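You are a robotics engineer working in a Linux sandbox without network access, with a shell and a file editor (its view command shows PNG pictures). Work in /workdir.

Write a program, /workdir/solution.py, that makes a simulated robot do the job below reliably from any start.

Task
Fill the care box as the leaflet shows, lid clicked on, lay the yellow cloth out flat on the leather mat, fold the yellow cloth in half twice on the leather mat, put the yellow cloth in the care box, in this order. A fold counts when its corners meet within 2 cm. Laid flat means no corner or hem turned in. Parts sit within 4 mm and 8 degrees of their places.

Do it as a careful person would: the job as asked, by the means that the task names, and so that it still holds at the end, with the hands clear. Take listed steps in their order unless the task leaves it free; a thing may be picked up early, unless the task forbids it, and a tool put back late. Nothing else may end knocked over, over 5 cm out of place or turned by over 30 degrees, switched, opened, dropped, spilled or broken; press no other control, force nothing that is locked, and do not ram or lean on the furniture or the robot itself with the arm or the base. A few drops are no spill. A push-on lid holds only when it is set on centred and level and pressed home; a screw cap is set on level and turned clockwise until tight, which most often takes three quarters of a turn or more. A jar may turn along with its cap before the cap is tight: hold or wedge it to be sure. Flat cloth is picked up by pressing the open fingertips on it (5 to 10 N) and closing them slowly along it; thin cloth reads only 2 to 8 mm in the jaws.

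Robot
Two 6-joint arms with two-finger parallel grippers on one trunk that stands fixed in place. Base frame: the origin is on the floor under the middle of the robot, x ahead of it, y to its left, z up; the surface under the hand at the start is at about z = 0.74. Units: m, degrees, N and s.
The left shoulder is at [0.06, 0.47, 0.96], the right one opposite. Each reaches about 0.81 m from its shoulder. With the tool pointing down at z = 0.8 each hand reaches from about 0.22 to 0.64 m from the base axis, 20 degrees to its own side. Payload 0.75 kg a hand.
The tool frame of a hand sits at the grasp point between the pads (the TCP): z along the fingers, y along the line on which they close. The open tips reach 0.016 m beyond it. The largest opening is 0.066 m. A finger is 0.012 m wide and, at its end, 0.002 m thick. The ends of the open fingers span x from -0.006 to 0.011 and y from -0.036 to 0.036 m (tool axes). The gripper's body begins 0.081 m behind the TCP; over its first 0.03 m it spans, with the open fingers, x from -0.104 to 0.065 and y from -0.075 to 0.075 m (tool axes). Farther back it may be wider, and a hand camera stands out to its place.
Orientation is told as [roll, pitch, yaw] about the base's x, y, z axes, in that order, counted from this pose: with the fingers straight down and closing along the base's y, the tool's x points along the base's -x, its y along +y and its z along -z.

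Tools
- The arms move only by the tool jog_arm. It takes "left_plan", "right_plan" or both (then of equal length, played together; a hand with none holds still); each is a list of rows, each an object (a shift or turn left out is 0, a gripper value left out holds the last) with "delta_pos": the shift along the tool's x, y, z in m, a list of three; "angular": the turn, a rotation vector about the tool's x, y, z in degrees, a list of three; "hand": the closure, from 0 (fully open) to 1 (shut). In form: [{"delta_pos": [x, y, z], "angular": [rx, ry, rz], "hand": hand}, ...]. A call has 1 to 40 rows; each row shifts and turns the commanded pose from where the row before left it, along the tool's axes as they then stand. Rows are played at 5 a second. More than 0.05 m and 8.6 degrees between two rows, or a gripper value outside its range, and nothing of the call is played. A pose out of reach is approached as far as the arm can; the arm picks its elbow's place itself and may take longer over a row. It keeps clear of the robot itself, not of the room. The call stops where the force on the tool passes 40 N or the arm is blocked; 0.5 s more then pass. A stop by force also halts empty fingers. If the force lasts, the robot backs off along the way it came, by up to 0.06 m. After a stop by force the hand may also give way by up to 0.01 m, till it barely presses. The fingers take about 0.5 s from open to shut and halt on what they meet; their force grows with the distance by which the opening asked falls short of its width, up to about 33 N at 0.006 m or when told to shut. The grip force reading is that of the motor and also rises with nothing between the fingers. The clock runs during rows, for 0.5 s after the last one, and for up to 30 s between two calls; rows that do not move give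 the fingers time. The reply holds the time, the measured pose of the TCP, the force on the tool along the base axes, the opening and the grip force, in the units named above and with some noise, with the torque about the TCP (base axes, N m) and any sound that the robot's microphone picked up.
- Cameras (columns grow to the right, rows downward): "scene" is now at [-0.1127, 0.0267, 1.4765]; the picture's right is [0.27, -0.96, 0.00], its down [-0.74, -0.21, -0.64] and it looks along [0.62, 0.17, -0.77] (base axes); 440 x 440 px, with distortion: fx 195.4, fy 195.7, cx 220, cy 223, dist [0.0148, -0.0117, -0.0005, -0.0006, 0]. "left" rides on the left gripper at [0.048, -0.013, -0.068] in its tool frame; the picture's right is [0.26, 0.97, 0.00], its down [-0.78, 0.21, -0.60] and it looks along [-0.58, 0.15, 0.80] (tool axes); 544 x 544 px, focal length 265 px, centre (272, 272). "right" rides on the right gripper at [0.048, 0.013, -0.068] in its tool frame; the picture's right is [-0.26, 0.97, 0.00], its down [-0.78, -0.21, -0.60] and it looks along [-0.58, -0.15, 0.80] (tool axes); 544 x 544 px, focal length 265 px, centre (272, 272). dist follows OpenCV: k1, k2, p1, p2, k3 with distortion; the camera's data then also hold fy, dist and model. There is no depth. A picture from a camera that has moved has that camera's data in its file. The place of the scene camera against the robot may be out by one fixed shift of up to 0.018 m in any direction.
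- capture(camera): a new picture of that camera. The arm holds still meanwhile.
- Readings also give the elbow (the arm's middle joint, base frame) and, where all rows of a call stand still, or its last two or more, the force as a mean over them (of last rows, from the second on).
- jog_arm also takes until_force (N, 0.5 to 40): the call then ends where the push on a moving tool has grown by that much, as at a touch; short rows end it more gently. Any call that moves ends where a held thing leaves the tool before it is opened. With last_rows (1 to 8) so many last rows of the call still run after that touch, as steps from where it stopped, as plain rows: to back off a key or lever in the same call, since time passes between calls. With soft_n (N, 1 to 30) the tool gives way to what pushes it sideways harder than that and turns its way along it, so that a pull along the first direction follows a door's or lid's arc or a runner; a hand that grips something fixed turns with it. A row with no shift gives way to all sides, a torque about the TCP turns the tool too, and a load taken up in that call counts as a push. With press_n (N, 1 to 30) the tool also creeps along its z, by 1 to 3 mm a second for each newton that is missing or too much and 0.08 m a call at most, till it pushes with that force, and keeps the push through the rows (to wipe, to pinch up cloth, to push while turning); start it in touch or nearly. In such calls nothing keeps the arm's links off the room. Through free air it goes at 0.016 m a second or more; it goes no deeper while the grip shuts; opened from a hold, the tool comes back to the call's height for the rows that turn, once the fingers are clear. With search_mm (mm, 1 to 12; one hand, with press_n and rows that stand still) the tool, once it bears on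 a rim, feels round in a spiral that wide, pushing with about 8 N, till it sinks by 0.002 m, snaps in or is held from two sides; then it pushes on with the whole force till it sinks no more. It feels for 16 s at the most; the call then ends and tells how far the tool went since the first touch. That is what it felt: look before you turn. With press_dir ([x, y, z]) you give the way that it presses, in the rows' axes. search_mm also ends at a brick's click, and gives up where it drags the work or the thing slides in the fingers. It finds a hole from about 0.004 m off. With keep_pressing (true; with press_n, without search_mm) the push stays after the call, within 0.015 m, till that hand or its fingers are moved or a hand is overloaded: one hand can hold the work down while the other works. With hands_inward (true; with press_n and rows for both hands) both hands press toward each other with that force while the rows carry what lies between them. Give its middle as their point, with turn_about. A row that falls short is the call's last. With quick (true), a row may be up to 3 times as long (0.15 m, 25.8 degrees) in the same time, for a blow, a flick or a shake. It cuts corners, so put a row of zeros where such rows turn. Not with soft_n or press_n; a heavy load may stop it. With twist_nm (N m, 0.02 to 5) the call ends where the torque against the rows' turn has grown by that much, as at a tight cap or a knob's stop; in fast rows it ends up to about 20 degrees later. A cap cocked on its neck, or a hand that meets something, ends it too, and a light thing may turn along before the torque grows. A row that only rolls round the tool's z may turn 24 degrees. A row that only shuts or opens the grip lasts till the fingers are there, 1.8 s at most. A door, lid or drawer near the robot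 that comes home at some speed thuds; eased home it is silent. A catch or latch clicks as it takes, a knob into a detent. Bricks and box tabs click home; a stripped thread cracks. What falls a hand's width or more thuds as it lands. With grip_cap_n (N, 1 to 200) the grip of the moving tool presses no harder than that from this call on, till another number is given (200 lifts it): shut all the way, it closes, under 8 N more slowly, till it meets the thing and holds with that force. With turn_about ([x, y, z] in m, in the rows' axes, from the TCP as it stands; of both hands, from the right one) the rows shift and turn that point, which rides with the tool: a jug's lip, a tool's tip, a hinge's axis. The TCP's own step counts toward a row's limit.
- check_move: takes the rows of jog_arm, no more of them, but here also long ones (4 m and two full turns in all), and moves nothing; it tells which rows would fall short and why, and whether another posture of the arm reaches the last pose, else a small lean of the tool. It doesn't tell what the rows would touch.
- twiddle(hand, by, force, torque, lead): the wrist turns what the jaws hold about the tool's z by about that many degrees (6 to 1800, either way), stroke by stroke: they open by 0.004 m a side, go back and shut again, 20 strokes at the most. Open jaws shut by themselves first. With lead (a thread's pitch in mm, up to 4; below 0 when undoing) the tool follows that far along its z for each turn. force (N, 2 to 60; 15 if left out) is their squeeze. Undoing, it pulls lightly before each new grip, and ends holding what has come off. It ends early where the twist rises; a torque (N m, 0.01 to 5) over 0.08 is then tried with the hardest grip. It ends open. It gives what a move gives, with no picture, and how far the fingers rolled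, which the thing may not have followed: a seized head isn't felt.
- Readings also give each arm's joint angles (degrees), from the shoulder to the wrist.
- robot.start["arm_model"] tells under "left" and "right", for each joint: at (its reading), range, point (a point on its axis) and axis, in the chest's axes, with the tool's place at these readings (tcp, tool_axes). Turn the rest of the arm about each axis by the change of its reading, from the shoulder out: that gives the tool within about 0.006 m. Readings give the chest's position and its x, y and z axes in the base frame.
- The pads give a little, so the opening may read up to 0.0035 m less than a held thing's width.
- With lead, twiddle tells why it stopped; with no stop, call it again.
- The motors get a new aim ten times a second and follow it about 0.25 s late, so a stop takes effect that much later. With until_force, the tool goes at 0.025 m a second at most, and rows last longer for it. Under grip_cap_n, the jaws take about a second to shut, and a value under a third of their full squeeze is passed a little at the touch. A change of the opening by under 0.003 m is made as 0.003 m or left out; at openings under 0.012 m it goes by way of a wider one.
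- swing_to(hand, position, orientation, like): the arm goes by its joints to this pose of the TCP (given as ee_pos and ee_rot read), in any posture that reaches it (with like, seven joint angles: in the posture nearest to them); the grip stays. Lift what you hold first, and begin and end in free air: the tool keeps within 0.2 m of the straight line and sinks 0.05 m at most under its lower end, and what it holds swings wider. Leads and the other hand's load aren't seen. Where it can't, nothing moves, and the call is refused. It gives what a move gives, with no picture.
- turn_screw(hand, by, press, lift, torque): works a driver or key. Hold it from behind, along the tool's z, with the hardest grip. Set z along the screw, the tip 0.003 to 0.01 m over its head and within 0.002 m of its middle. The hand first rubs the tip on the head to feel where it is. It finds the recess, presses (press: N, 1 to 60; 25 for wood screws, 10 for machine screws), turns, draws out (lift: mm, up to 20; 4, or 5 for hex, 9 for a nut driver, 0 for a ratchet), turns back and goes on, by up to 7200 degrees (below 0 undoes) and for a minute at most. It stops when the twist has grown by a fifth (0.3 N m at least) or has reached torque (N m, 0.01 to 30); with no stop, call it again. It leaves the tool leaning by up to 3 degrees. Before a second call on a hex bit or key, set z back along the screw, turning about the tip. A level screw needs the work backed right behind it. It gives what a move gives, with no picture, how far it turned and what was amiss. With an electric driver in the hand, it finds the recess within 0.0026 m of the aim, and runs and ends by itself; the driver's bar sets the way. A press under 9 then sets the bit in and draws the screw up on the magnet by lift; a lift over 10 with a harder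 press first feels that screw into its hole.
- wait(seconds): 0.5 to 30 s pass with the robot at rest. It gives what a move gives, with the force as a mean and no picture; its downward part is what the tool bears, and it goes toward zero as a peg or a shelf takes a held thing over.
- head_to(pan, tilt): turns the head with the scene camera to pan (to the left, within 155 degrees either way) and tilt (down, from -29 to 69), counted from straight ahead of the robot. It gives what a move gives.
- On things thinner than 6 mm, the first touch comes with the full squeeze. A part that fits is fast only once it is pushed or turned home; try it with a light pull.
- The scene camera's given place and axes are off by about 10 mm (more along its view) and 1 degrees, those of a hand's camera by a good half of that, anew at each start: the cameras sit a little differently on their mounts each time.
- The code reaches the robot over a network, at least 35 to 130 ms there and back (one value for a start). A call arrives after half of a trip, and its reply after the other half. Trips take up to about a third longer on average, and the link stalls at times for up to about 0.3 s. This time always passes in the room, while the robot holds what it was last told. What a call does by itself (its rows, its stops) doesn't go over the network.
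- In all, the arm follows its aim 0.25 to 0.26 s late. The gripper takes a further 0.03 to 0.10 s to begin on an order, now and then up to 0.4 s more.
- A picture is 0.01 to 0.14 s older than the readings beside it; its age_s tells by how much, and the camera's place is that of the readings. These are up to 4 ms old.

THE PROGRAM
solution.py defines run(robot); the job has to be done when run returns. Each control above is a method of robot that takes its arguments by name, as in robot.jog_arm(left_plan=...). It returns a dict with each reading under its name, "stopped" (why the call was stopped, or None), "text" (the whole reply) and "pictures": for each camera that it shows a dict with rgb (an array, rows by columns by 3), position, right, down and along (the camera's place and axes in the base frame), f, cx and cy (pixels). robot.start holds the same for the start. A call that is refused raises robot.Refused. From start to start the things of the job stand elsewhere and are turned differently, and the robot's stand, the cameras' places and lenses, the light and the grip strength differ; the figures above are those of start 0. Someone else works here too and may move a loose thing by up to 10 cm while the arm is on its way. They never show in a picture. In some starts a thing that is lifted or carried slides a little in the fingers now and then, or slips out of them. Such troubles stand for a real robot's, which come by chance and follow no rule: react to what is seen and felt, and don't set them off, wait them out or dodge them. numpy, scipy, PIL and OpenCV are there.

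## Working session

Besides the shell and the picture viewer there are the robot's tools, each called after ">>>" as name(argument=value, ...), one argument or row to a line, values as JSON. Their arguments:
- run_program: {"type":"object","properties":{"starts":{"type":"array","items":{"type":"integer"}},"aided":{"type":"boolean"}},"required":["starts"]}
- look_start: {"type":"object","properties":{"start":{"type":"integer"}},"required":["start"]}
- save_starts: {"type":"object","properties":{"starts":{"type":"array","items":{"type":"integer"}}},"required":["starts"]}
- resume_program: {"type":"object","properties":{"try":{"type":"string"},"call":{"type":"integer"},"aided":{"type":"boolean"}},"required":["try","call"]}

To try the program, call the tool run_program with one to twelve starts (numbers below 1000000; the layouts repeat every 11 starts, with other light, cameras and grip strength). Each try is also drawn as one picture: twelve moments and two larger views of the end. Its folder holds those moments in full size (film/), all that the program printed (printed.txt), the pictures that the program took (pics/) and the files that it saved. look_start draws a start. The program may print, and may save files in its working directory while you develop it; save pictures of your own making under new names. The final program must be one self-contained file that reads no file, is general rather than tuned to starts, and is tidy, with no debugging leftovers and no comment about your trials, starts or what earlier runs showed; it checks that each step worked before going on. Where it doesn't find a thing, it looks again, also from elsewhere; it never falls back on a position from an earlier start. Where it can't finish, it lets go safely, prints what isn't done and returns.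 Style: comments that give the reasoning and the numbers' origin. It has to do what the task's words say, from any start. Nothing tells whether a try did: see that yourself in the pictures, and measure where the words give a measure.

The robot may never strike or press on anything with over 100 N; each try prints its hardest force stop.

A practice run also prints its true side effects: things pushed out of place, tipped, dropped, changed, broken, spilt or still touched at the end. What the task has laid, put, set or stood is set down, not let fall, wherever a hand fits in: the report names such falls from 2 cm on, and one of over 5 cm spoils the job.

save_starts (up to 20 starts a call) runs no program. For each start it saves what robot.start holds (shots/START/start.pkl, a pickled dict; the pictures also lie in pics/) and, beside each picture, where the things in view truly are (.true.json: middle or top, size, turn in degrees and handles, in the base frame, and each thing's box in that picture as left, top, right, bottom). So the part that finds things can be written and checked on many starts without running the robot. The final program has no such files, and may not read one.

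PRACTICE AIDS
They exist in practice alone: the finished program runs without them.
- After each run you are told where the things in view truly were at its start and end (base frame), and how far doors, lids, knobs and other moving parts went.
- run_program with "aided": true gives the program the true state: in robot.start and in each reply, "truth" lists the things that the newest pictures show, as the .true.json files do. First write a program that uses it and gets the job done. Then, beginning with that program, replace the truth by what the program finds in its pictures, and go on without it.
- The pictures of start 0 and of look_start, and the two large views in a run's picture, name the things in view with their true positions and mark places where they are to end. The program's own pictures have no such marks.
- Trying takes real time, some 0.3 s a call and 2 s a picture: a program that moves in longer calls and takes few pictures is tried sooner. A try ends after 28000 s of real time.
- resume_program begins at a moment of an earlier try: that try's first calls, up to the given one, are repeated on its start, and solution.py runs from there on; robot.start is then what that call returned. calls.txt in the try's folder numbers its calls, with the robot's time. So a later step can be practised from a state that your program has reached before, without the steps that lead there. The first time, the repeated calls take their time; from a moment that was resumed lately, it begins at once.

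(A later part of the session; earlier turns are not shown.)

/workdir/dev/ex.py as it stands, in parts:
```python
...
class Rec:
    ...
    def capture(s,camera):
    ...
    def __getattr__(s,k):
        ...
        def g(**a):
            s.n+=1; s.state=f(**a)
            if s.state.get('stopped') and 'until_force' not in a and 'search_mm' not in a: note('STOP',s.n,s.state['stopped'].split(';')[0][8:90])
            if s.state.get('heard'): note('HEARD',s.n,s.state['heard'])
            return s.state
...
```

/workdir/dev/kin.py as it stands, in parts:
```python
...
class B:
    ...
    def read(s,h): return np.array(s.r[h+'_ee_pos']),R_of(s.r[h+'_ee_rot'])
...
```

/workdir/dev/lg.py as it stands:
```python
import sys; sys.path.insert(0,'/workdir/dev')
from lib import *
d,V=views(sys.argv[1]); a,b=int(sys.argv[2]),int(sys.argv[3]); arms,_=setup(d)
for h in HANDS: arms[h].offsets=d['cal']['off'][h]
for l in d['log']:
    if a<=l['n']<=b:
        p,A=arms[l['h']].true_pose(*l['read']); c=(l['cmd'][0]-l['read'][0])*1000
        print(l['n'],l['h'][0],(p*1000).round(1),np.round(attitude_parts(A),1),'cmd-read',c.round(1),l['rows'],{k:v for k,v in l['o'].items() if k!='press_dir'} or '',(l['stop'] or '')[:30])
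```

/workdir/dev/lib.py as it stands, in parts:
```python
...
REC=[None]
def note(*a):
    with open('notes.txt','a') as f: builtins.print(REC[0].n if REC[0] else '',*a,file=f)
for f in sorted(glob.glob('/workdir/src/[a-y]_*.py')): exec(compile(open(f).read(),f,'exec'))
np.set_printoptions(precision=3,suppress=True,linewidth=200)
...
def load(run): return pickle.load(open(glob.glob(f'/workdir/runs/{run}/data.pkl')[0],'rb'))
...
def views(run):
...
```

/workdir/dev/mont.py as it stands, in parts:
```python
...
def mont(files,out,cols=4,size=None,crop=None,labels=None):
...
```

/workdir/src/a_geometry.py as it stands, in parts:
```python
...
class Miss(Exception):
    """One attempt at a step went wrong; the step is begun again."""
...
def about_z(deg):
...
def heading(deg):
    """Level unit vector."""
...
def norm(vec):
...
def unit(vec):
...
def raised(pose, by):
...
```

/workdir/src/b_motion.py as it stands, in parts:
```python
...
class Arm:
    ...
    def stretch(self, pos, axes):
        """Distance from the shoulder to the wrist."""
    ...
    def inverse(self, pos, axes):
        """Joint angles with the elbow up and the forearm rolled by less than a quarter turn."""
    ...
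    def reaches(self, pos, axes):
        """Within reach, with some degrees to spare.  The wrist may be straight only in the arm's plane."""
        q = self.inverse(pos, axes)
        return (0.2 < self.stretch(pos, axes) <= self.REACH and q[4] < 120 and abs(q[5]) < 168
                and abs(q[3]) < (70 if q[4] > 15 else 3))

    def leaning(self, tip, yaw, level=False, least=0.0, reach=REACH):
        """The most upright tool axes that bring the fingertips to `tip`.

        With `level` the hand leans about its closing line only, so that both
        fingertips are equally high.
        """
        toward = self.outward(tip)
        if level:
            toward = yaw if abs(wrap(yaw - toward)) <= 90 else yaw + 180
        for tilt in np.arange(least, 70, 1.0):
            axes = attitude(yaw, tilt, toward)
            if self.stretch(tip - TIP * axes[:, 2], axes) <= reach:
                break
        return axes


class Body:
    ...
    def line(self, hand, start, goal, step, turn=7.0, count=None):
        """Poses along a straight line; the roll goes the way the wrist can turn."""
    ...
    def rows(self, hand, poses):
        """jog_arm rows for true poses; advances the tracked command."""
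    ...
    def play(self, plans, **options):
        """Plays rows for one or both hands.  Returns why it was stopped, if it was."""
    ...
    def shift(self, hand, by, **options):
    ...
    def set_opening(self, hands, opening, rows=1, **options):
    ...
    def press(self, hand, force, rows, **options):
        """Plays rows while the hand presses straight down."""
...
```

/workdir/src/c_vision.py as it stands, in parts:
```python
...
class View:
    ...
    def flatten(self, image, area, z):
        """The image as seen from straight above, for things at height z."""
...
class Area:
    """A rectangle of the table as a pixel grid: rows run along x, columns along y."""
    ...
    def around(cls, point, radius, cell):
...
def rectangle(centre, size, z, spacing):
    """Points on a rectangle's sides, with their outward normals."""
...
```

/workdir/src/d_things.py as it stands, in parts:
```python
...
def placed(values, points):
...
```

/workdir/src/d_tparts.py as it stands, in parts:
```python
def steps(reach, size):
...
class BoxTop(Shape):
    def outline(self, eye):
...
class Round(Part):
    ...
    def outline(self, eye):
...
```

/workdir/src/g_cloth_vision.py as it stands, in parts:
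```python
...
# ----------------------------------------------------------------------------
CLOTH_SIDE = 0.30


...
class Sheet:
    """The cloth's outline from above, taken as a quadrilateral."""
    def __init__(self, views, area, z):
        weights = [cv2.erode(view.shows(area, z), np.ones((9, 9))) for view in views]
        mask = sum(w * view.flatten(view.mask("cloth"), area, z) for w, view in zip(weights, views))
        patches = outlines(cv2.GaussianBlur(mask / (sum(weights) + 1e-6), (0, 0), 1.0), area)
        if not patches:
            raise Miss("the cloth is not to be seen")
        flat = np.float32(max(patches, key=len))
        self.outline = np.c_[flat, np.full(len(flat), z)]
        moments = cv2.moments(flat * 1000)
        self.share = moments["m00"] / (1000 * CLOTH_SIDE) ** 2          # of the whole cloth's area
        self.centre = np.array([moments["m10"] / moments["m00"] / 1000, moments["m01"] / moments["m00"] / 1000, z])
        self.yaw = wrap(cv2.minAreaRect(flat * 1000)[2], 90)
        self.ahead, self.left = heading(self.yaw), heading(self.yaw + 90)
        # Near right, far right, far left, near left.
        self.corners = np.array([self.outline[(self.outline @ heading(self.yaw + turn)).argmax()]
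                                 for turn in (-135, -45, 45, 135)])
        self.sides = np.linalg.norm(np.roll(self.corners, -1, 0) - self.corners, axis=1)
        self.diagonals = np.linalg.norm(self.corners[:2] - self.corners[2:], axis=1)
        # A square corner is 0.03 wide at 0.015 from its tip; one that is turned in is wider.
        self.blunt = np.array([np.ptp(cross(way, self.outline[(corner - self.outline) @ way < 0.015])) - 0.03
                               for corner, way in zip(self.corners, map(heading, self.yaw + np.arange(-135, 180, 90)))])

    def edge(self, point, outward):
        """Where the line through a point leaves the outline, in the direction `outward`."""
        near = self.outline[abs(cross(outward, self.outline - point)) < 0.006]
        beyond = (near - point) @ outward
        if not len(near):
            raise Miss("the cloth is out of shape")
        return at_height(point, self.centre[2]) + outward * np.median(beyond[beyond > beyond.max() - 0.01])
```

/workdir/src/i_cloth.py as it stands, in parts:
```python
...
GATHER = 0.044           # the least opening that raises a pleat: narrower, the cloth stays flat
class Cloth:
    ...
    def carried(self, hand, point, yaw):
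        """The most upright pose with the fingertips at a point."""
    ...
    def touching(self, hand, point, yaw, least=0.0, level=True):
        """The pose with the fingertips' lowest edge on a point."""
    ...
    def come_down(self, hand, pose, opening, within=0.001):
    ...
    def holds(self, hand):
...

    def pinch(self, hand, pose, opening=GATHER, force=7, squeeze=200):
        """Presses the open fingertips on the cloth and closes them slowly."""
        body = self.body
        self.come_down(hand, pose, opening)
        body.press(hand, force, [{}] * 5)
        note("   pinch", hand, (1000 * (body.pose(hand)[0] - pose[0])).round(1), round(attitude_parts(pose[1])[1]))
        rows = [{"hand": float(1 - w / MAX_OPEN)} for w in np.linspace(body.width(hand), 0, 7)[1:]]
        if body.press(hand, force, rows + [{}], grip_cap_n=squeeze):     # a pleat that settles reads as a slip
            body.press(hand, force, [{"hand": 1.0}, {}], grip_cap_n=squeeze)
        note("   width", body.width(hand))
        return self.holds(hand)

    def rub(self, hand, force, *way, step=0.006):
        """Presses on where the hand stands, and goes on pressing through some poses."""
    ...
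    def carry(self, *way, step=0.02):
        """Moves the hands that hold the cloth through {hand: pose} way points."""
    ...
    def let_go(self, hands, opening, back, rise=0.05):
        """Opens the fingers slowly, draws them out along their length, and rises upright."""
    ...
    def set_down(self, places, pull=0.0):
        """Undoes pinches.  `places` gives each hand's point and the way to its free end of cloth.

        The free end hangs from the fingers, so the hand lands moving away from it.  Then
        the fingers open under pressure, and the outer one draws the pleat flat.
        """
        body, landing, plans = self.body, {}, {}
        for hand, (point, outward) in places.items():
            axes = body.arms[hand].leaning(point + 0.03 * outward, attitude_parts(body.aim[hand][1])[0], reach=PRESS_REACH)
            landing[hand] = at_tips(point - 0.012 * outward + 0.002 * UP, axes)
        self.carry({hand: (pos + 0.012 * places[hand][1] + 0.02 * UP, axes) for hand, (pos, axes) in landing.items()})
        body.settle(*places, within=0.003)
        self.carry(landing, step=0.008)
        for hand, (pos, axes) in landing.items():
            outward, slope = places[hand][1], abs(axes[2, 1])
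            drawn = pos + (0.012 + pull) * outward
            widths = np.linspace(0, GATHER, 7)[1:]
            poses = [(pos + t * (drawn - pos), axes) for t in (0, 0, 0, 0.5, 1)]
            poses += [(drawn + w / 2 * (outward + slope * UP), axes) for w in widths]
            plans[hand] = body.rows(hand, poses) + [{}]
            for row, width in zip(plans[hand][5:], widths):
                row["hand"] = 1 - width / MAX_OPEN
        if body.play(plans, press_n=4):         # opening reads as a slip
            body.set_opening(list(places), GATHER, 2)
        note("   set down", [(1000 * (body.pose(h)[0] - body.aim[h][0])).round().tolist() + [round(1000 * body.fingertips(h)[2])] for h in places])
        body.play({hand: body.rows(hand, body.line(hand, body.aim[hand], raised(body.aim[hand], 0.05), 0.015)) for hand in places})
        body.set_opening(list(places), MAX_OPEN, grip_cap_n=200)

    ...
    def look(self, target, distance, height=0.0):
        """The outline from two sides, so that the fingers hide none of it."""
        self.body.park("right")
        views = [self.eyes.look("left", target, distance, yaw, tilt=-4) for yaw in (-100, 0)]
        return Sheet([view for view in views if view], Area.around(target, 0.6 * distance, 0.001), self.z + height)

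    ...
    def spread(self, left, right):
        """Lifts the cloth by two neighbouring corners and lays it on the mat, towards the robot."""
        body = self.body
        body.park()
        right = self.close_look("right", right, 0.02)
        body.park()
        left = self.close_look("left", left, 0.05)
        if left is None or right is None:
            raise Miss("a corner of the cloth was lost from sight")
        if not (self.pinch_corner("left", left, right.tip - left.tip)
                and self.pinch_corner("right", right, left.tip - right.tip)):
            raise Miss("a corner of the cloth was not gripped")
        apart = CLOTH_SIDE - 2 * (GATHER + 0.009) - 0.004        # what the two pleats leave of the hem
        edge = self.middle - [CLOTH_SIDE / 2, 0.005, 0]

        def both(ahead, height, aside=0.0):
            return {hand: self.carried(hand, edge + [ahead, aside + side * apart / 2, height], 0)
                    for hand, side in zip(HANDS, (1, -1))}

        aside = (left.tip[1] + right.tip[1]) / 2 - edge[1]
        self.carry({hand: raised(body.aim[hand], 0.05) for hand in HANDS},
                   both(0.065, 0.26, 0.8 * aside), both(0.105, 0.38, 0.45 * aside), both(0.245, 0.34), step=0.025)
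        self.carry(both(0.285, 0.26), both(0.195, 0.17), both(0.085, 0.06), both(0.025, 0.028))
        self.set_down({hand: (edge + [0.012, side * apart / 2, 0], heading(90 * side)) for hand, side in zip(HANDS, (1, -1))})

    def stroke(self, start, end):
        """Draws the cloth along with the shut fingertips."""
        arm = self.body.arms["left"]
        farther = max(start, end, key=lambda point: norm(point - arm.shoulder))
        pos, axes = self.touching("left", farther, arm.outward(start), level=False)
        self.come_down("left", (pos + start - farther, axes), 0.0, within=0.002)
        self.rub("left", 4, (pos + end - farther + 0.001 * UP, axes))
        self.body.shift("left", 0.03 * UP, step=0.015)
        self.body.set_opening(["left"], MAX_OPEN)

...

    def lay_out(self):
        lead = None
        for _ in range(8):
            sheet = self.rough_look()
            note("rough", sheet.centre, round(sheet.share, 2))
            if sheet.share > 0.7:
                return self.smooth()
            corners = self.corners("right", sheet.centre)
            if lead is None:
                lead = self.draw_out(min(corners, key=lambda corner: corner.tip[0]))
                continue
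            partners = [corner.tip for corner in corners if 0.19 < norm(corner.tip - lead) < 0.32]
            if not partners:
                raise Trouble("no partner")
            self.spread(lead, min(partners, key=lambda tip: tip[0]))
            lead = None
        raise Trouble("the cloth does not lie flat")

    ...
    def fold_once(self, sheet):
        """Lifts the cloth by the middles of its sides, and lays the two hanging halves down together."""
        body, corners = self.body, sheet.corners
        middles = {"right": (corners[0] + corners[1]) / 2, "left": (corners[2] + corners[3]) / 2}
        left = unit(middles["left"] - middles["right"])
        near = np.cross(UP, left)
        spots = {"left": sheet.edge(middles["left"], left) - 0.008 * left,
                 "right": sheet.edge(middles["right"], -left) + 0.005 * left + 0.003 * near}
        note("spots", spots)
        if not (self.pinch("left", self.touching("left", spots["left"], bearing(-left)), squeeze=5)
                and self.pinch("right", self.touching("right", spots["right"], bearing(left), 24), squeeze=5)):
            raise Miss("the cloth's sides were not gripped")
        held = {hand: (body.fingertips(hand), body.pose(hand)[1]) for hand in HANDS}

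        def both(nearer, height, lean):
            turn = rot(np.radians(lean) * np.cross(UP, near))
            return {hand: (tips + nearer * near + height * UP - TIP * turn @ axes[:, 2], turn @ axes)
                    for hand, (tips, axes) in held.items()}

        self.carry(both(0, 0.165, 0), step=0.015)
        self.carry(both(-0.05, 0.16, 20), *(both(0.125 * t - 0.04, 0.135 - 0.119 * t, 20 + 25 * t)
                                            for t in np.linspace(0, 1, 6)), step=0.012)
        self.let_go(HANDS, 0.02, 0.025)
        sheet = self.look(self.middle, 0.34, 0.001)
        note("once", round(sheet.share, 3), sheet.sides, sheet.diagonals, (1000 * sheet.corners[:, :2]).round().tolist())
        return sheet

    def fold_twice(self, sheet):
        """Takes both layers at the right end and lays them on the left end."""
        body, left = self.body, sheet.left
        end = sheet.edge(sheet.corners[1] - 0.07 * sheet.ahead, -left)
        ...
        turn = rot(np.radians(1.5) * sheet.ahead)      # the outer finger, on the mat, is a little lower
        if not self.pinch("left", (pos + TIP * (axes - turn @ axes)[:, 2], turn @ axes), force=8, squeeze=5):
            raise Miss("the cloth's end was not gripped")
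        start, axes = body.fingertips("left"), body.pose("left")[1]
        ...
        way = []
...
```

View /workdir/dev/m.png

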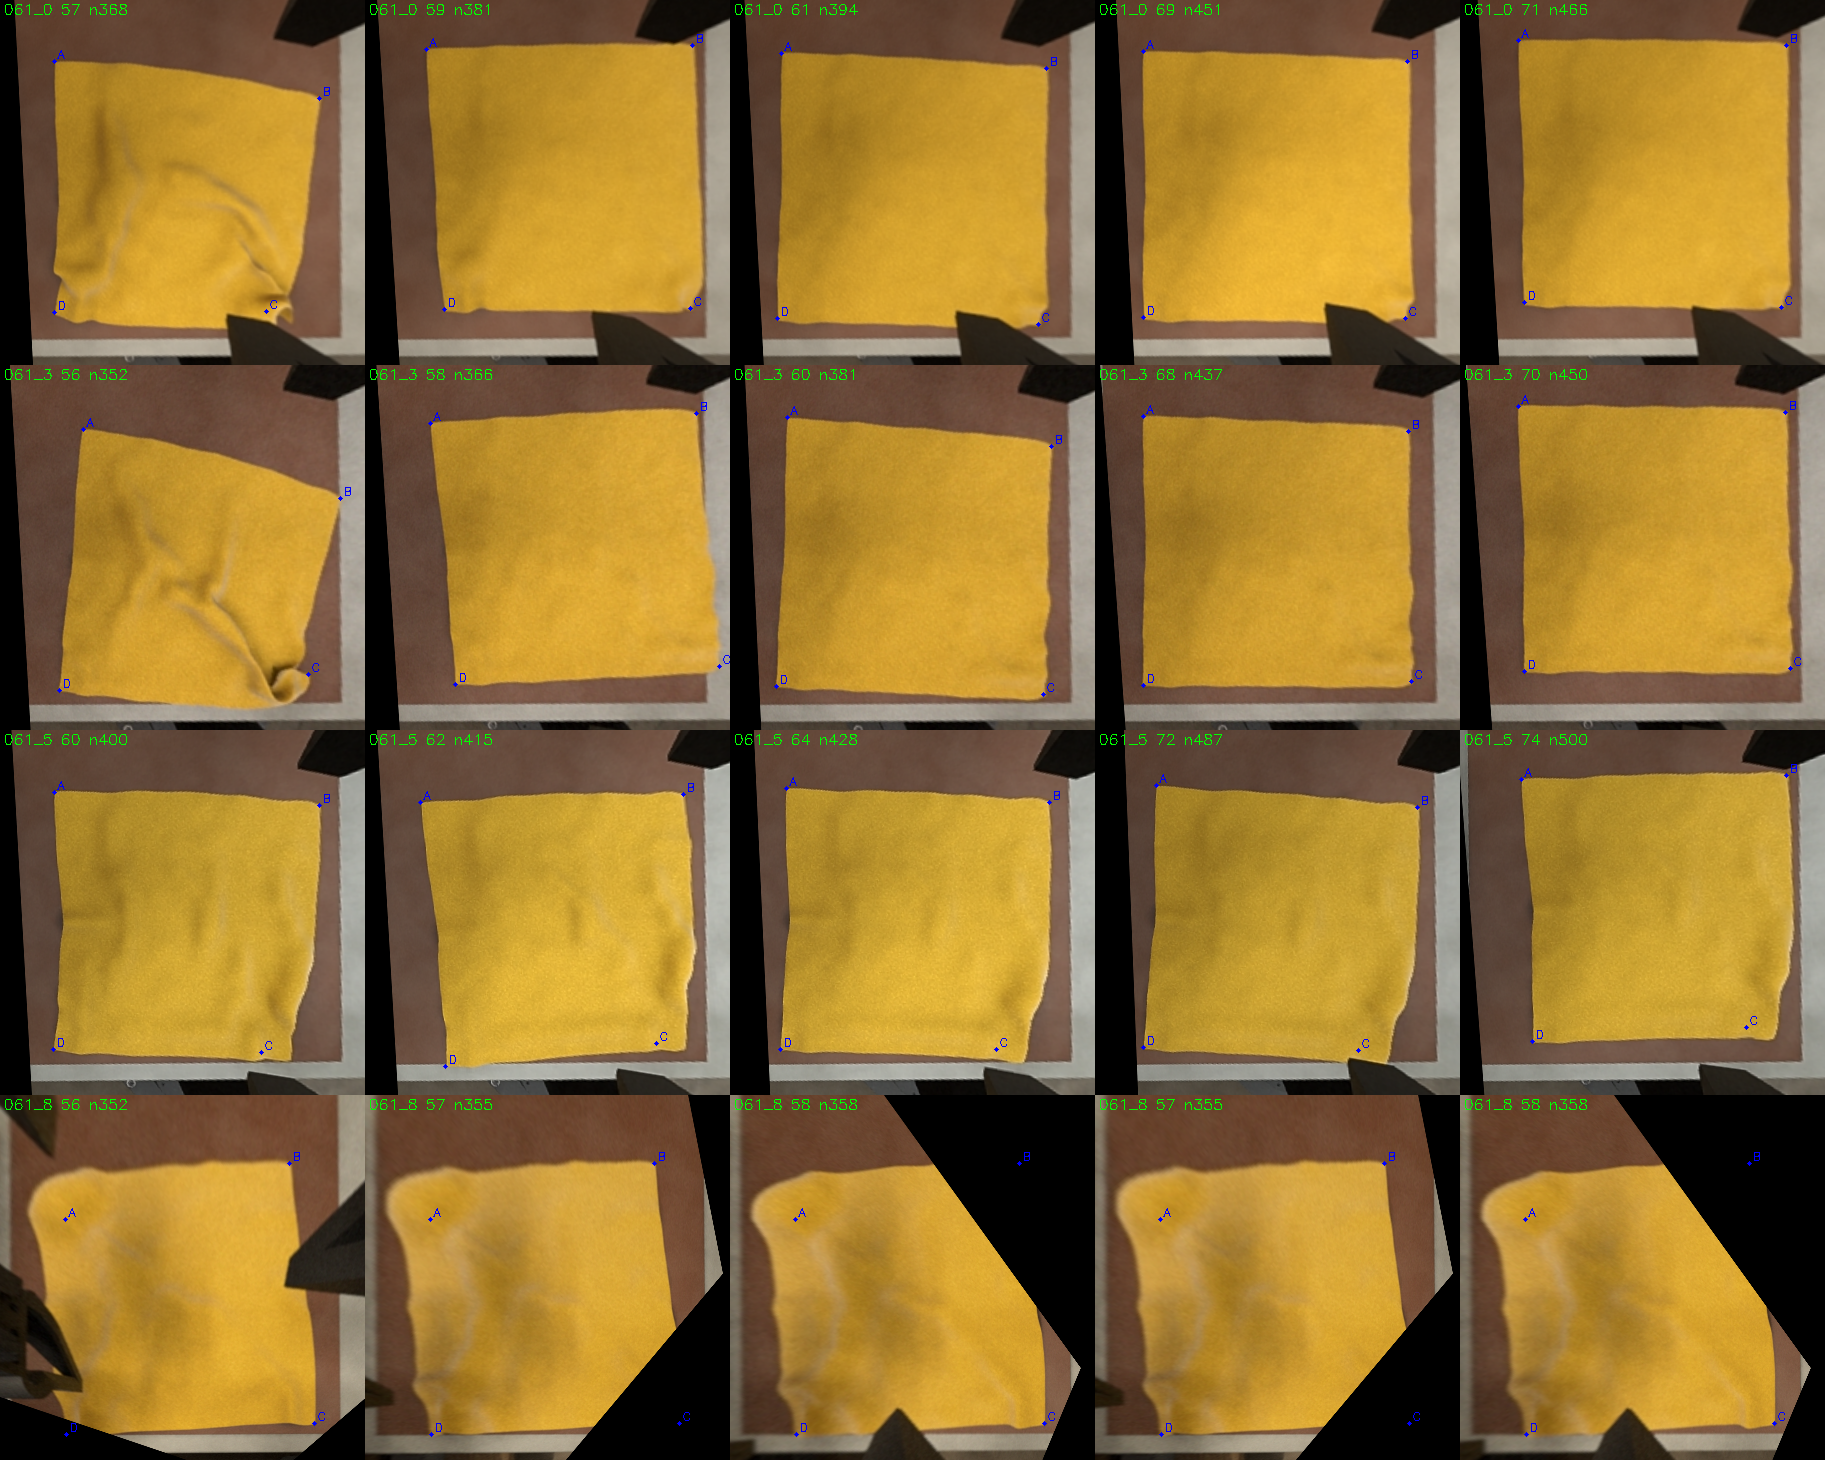

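```bash
cd /workdir; cat > dev/t_z.py <<'E'
import sys; sys.path.insert(0,'/workdir/dev')
from lib import *
ims=[]
for s in (8,0,3,5):
    d,V=views(f'061_start{s}'); i=[i for i,p in enumerate(d['pics']) if 'rough_look' in p['tag']][2]; v=V(i)
    A=Area((0.22,-0.1),(0.72,0.68),0.002); f=lambda im:v.flatten(im,A,0.745)[::-1,::-1]
    y=v.raw[1]-v.camera.grey[1]-(v.raw[0]-v.camera.grey[0])
    ims+=[np.clip(f(v.rgb),0,255).astype(np.uint8)[...,::-1],cv2.applyColorMap(np.clip(f(np.float32(y))*255,0,255).astype(np.uint8),cv2.COLORMAP_JET)]
    A2=Area((0.35,0.15),(0.5,0.3),0.002); b=d['cal']['box']; A3=Area((0.33,0.45+0.05*(s==8)),(0.49,0.55+0.05*(s==8)),0.002)
    for j in (i,i+1,i+2):
        v=V(j); y=np.float32(v.raw[1]-v.camera.grey[1]-(v.raw[0]-v.camera.grey[0])); print(s,d['pics'][j]['cam'],np.percentile(v.flatten(y,A2,0.745),[2,50,98]),np.percentile(v.flatten(y,A3,0.745),[2,50,98]))
mont(ims,'/workdir/dev/m.png',cols=4,size=ims[0].shape[1::-1])
E
python3 dev/t_z.py
```

```text
8 scene [-0.048  0.47   0.839] [-0.013  0.143  0.19 ]
8 right [0.519 0.746 0.905] [-0.076 -0.022  0.16 ]
8 right [0.457 0.679 0.873] [-0.     0.138  0.256]
0 scene [0.456 0.688 0.86 ] [0.121 0.149 0.202]
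0 left [0.568 0.874 0.92 ] [0. 0. 0.]
0 left [0.492 0.864 0.918] [0.117 0.139 0.199]
3 scene [0.487 0.655 0.794] [0.123 0.144 0.177]
3 left [0.576 0.856 0.917] [0. 0. 0.]
3 left [0.527 0.824 0.891] [0.105 0.135 0.198]
5 scene [0.57  0.689 0.822] [0.109 0.145 0.183]
5 left [0.753 0.859 0.899] [0. 0. 0.]
5 left [0.726 0.843 0.885] [0.11  0.138 0.198]
```

View /workdir/dev/m.png

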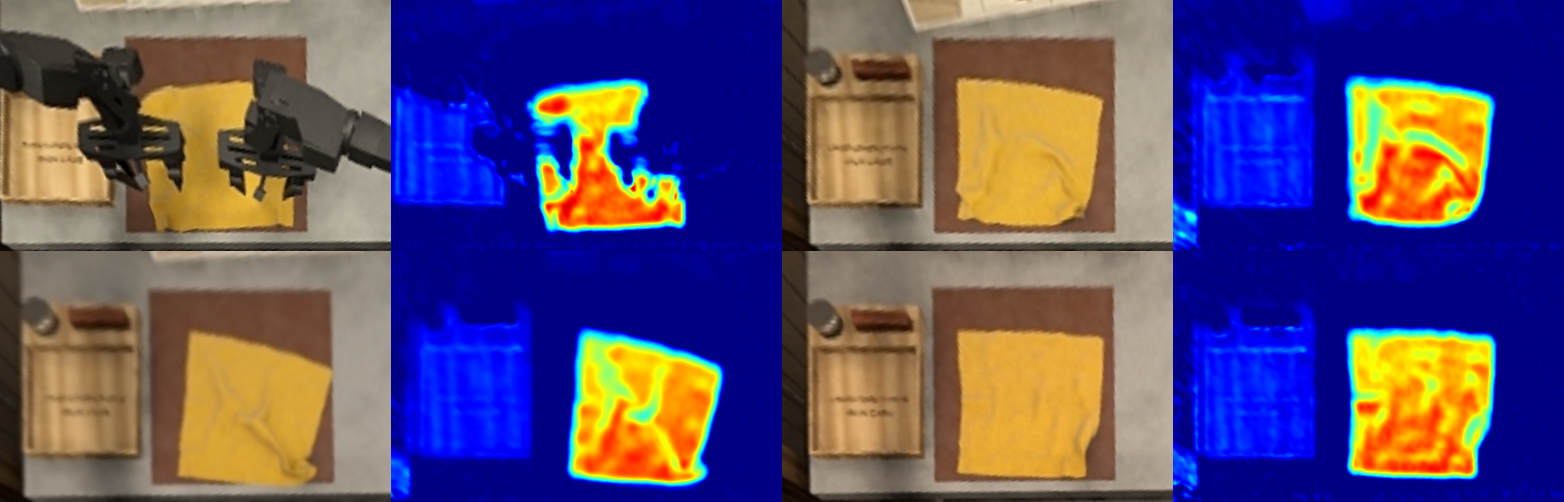

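```bash
cd /workdir; python3 dev/lg.py 061_start8 340 356 | cut -c1-150; python3 - <<'E'
import pickle
d=pickle.load(open('/workdir/runs/061_start8/data.pkl','rb'))
for p in d['pics'][55:58]: print(p['n'],p['state']['left_joint angles'],p['state']['right_joint angles'],p['state']['right_elbow'])
E
sed -n '343,352p' runs/061_start8/calls.txt
```

```text
340 l [314.9 328.7 788.1] [  0.3   0.5 -56.6] cmd-read [-0.5 -3.6 -0.6] 24  
340 r [304.5 134.9 780.5] [ 0.7 18.3 68.5] cmd-read [-12.5   2.3 -12.9] 24  
341 l [302.  328.9 782. ] [  0.3   0.6 -53.5] cmd-read [-0.6 -3.9 -0.8] 1  
341 r [291.7 134.5 774.5] [ 1.1 13.6 69.3] cmd-read [-11.4   5.  -11.5] 1  
342 l [297.  330.  781.2] [ 0.3  0.1 21.6] cmd-read [-1.6 -3.6 -0.7] 1  
342 r [293.2 134.6 778.5] [ 0.2 13.7 67.8] cmd-read [-12.2   6.  -10.3] 1  
343 r [293.2 136.9 782.1] [-0.1 14.  68.2] cmd-read [-13.1   4.8 -11.8] 1  
344 l [293.5 323.9 767.9] [ 0.4  0.1 90. ] cmd-read [  2.   -9.7 -10.5] 3  
344 r [293.1 138.3 779.8] [-0.2 14.4 68.2] cmd-read [-16.3   5.4 -28.8] 3  
345 l [293.7 323.6 764.2] [ 0.4  0.2 53.7] cmd-read [ 2.7 26.2 -3.9] 12 {'press_n': 4} 
345 r [292.7 137.6 771.9] [-0.3 14.4 68.2] cmd-read [ -9.  -12.7  -1.3] 12 {'press_n': 4} 
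346 l [293.9 323.6 810.1] [ -0.1   0.9 134.7] cmd-read [ 4.4 24.9  4.8] 4  
346 r [290.7 136.3 804. ] [-0.1 12.8 68.2] cmd-read [ -7.  -11.   24.5] 4  
347 l [294.  323.3 810.7] [  0.1   0.9 125. ] cmd-read [ 4.3 25.2  0.2] 1 {'grip_cap_n': 200} 
347 r [289.9 135.7 804.5] [-0.1 12.6 67.7] cmd-read [ -6.3 -10.4   6.1] 1 {'grip_cap_n': 200} 
348 l [293.8 322.5 843.2] [  0.1   0.7 133.4] cmd-read [ 44.4 146.1 235.1] 8  
348 r [290.1 136.7 830. ] [-0.  13.1 67.5] cmd-read [  38.6 -547.7  252.7] 15  
350 r [308.  155.2 961.1] [-9.3 34.2 66.6] cmd-read [ 3.7 -0.7  3.7] 5  
351 r [308.  154.9 961.2] [-9.3 34.2 66.6] cmd-read [ 3.7 -0.3  3.6] 2  
353 r [323.8 132.2 953.2] [65.3 31.2 66.5] cmd-read [ 3.3 -0.3  2.8] 11  
354 r [323.8 132.2 953.5] [65.3 31.2 66.5] cmd-read [ 3.3 -0.3  2.5] 2  
356 r [356.  121.5 954. ] [140.3  34.4  66.6] cmd-read [3.2 1.1 4.1] 11  
349 [33.0, 1.6, 0.0, 134.4, 0.7, 43.0, 32.2] [69.2, 71.3, 0.0, 15.1, -1.9, 82.0, 65.8] [0.1682, -0.187, 0.9999]
352 [33.0, 1.5, 0.0, 134.3, 0.7, 43.1, 32.2] [68.6, 47.0, 0.0, 42.9, -3.0, 57.3, 74.8] [0.1549, -0.2281, 1.1211]
355 [33.0, 1.5, 0.0, 134.2, 0.7, 43.1, 32.2] [66.0, 44.8, 0.0, 47.5, -1.4, 57.9, -2.9] [0.163, -0.2379, 1.1309]
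343 430.1 s jog_arm
344 431.1 s jog_arm
345 432.3 s jog_arm
346 433.7 s jog_arm
347 434.9 s jog_arm
348 435.7 s jog_arm
349 435.8 s capture
350 437.4 s jog_arm
351 438.4 s jog_arm
352 438.4 s capture
```

```bash
cd /workdir; python3 - <<'E'
s=open('src/b_motion.py').read()
s=s.replace('''<= self.REACH and q[4] < 120 and abs(q[5]) < 168
''','''<= self.REACH and q[1] < 69 and q[4] < 120 and abs(q[5]) < 168
''')
s=s.replace('''            if self.stretch(tip - TIP * axes[:, 2], axes) <= reach:
''','''            pos = tip - TIP * axes[:, 2]
            if self.stretch(pos, axes) <= reach and self.inverse(pos, axes)[1] < 67:
''')
open('src/b_motion.py','w').write(s)
s=open('dev/ex.py').read()
s=s.replace('''            if s.state.get('heard')''','''            odd=[l for l in s.state.get('text','').split('\\n') if l and not l.startswith(('left','right','chest','head','time','heard','stopped'))]
            if odd and not s.state.get('stopped'): note('TEXT',odd,[k for k in s.state if not k.startswith(('left','right','chest','head','t','pic','stopped'))])
            if s.state.get('heard')''')
open('dev/ex.py','w').write(s)
s=open('dev/lib.py').read()
s=s.replace("for f in sorted(glob",'''def probe(tag):
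    r=REC[0]; r.tag='probe'; r.capture(camera='scene'); r.tag=''
    c=[o for o in r.truth or [] if o['name']=='yellow cloth']
    if c: note('   P',tag,(np.array(c[0]['own_corners'])*1000).round().astype(int).tolist(),c[0].get('lies_open'))
for f in sorted(glob''',1)
open('dev/lib.py','w').write(s)

s=open('src/g_cloth_vision.py').read()
a=s.index('        # A square corner is'); b=s.index('    def edge(')
s=s[:a]+'''
    def square(self):
        """Where the cloth would lie if it were flat, and how far it falls short about each corner.

        Returns x, y, z and yaw of the whole square that is flush with most of the outline.
        """
        half, best = CLOTH_SIDE / 2, (-np.inf, None)
        for yaw in self.yaw + steps(12, 0.5):
            local = self.outline[::3] @ about_z(yaw)
            for x, y in itertools.product(*((low + half, high - half) for low, high in zip(local.min(0), local.max(0))))[:0] if False else itertools.product(
                    *([local[:, i].min() + half, local[:, i].max() - half] for i in (0, 1))):
                inside = half - abs(local[:, :2] - [x, y]).max(1)
                score = np.exp(-(inside / 0.003) ** 2).sum() - (inside < -0.004).sum()
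                if score > best[0]:
                    best = score, np.r_[about_z(yaw) @ [x, y, self.centre[2]], yaw]
        rim = rectangle((0, 0), np.full(2, CLOTH_SIDE + 0.008), 0, 0.01)[0].clip(-half, half)
        gaps = np.linalg.norm(placed(best[1], rim)[:, None] - self.outline[::2], axis=2).min(1)
        return best[1], np.array([gaps[(rim[:, :2] * way[:2] >= 0).all(1)].max() for way in CORNER_WAYS])

'''+s[b:]
s=s.replace('''itertools.product(*((low + half, high - half) for low, high in zip(local.min(0), local.max(0))))[:0] if False else itertools.product(
                    *(''','''itertools.product(*(''')
s=s.replace('''CLOTH_SIDE = 0.30
''','''CLOTH_SIDE = 0.298
CORNER_WAYS = np.array([[-1, -1, 0], [1, -1, 0], [1, 1, 0], [-1, 1, 0]])     # near right, far right, far left, near left
''')
s=s.replace('''        # Near right, far right, far left, near left.
        self.corners = np.array([self.outline[(self.outline @ heading(self.yaw + turn)).argmax()]
                                 for turn in (-135, -45, 45, 135)])
''','''        self.corners = self.outline[(self.outline @ about_z(self.yaw) @ CORNER_WAYS.T).argmax(0)]
''')
open('src/g_cloth_vision.py','w').write(s)

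s=open('src/i_cloth.py').read()
s=s.replace("def pinch(self, hand, pose, opening=GATHER, force=7, squeeze=200):","def pinch(self, hand, pose, opening=GATHER, force=7, squeeze=5):").replace(", squeeze=5)\n","",0)
s=s.replace("leaning(point + 0.03 * outward, attitude_parts","leaning(point - 0.012 * outward * np.sign(outward @ (body.arms[hand].shoulder - point)), attitude_parts")
s=s.replace('''        self.carry({hand: raised(body.aim[hand], 0.05) for hand in HANDS},''','''        probe("pinched")
        self.carry({hand: raised(body.aim[hand], 0.05) for hand in HANDS},''')
s=s.replace('''        self.carry(both(0.285, 0.26), both(0.195''','''        probe("hanging")
        self.carry(both(0.285, 0.26), both(0.195''')
a=s.index('    def stroke('); b=s.index('    def lay_out(')
s=s[:a]+'''    def stroke_poses(self, hand, *points):
        """Poses of the shut fingertips on some points, all with the lean that the farthest needs."""
        arm = self.body.arms[hand]
        farthest = max(points, key=lambda point: norm(point - arm.shoulder))
        pos, axes = self.touching(hand, farthest, arm.outward(farthest), level=False)
        return [(pos + point - farthest, axes) for point in points]

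    def stroke(self, hand, start, end):
        """Smooths outwards, more lightly than the other hand holds."""
        start, end = self.stroke_poses(hand, start, end)
        self.come_down(hand, start, 0.0, within=0.003)
        self.rub(hand, 3, raised(end, 0.001), step=0.008)
        self.body.shift(hand, 0.03 * UP, step=0.015)

    def smooth(self, square):
        """Slides the cloth to its place with both hands.  Then one holds it while the other smooths."""
        body, half = self.body, CLOTH_SIDE / 2

        def spot(x, y):
            return self.middle + [x, y, 0]

        near, ways = half - 0.03, {}
        for hand, side in zip(HANDS, (1, -1)):
            ways[hand] = self.stroke_poses(hand, placed(square, [-near, side * 0.095]), spot(-near, side * 0.095))
            self.come_down(hand, ways[hand][0], 0.0, within=0.003)
        count = 1 + int(max(norm(end[0] - start[0]) for start, end in ways.values()) / 0.006)
        body.play({hand: [{}] * 3 + body.rows(hand, body.line(hand, body.aim[hand], raised(end, 0.001), 1, count=count))
                   for hand, (_, end) in ways.items()}, press_n=4)
        body.press("right", 9, [{}] * 4, keep_pressing=True)
        pos, axes = body.aim["left"]
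        self.rub("left", 3, (pos + [0, 0.06, 0], axes), step=0.008)
        body.shift("left", 0.03 * UP, step=0.015)
        self.stroke("left", spot(0.06, 0.06), spot(half, half))
        self.stroke("left", spot(0.06, -0.105), spot(half + 0.005, -0.125))
        body.shift("right", 0.03 * UP, step=0.015)
        hold = self.stroke_poses("left", spot(0.06, 0.08))[0]
        self.come_down("left", hold, 0.0, within=0.003)
        body.press("left", 9, [{}] * 5, keep_pressing=True)
        self.stroke("right", spot(-0.08, -0.075), spot(-half, -half))
        body.shift("left", 0.03 * UP, step=0.015)
        body.set_opening(HANDS, MAX_OPEN)

    def turn_out(self, square, index, gap):
        """Lifts the cloth behind a corner that is turned in, so that the corner drops open."""
        body, arm = self.body, self.body.arms["left"]
        outward = unit(about_z(square[3]) @ CORNER_WAYS[index])
        depth = np.clip(2 * gap + 0.035, 0.085, 0.15)
        point = placed(square, CORNER_WAYS[index] * CLOTH_SIDE / 2) - depth * outward
        yaw = arm.outward(point)
        if not self.pinch("left", self.touching("left", point, yaw), 0.055):
            raise Miss("the cloth was not gripped")
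        self.carry(*({"left": self.carried("left", point + height * UP - back * outward, yaw)}
                     for back, height in ((0, depth + 0.01), (0.02, depth - 0.02), (0.7 * depth, 0.02))), step=0.015)
        self.let_go(["left"], 0.04, 0.0)

    def flatten(self):
        """Returns the cloth's outline once it lies flat in its place, or None."""
        smoothed = False
        for _ in range(7):
            sheet = self.look(self.middle, 0.42)
            square, gaps = sheet.square()
            note("sheet", round(sheet.share, 3), sheet.sides, (1000 * gaps).round(), (1000 * (square[:3] - self.middle))[:2].round(), square[3].round(1))
            probe("")
            if smoothed and max(gaps) < 0.012:
                return sheet
            if smoothed:
                self.turn_out(square, gaps.argmax(), max(gaps))
            else:
                self.smooth(square)
            smoothed = not smoothed
        return sheet

'''+s[b:]
s=s.replace("return self.smooth()","return self.flatten()")
s=s.replace("-left) + 0.005 * left + 0.003 * near}","-left) + 0.011 * left}").replace('left) - 0.008 * left,','left) - 0.011 * left,')
s=s.replace(", squeeze=5)\n                and",")\n                and").replace("24), squeeze=5))","24)))").replace("force=8, squeeze=5)","force=8)")
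open('src/i_cloth.py','w').write(s)
E
grep -n "def steps" -A4 src/d_tparts.py; cat > dev/t_z.py <<'E'
import sys; sys.path.insert(0,'/workdir/dev')
from lib import *
for s in (0,3,5):
    d,V=views(f'061_start{s}'); I=[i for i,p in enumerate(d['pics']) if 'smooth' in p['tag']][::2]
    for i in (I[0],I[2],I[-1]):
        t=time.time(); S=Sheet([V(i),V(i+1)],Area.around([0.43,0.185],0.25,0.001),d['cal']['mat'][2]+0.001); q,g=S.square()
        print(s,i,q,(g*1000).round(),np.round(cv2.minAreaRect(np.float32(S.outline[:,:2]*1000))[1]),round(time.time()-t,2))
E
python3 dev/t_z.py
```

```text
3:def steps(reach, size):
4-    return np.arange(-reach, reach + 0.1 * size, size)
5-
6-
7-class Shape:
0 57 [ 0.407  0.204  0.743 -8.938] [44. 10. 24. 44.] [294. 289.] 0.07
0 61 [ 0.422  0.189  0.743 -1.487] [ 9. 14.  3.  5.] [297. 300.] 0.06
0 71 [0.44  0.178 0.743 0.   ] [8. 9. 5. 9.] [297. 299.] 0.06
3 56 [ 0.404  0.167  0.743 -5.12 ] [39. 52. 18.  6.] [290. 293.] 0.07
3 60 [ 0.417  0.186  0.743 -2.989] [ 6. 17.  5.  3.] [298. 300.] 0.06
3 70 [0.44  0.177 0.743 0.452] [ 5. 10.  5.  7.] [301. 297.] 0.07
5 60 [ 0.415  0.194  0.741 -4.816] [21.  7. 20. 24.] [295. 294.] 0.05
5 64 [ 0.415  0.187  0.741 -0.471] [28. 11. 10. 13.] [295. 296.] 0.05
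5 74 [0.436 0.175 0.741 0.044] [22. 11. 12. 13.] [295. 297.] 0.05
```

```bash
cd /workdir; python3 - <<'E'
s=open('src/i_cloth.py').read()
s=s.replace('''        views = [self.eyes.look("left", target, distance, yaw, tilt=-4) for yaw in (-100, 0)]
''','''        views = [self.eyes.look("left", target - [0.1 * distance, 0, 0], 1.14 * distance, -105, tilt=12),
                 self.eyes.look("left", target, distance, 0, tilt=-4)]
''')
open('src/i_cloth.py','w').write(s)
E
python3 -c "import solution"
```

```text
(no output)
```

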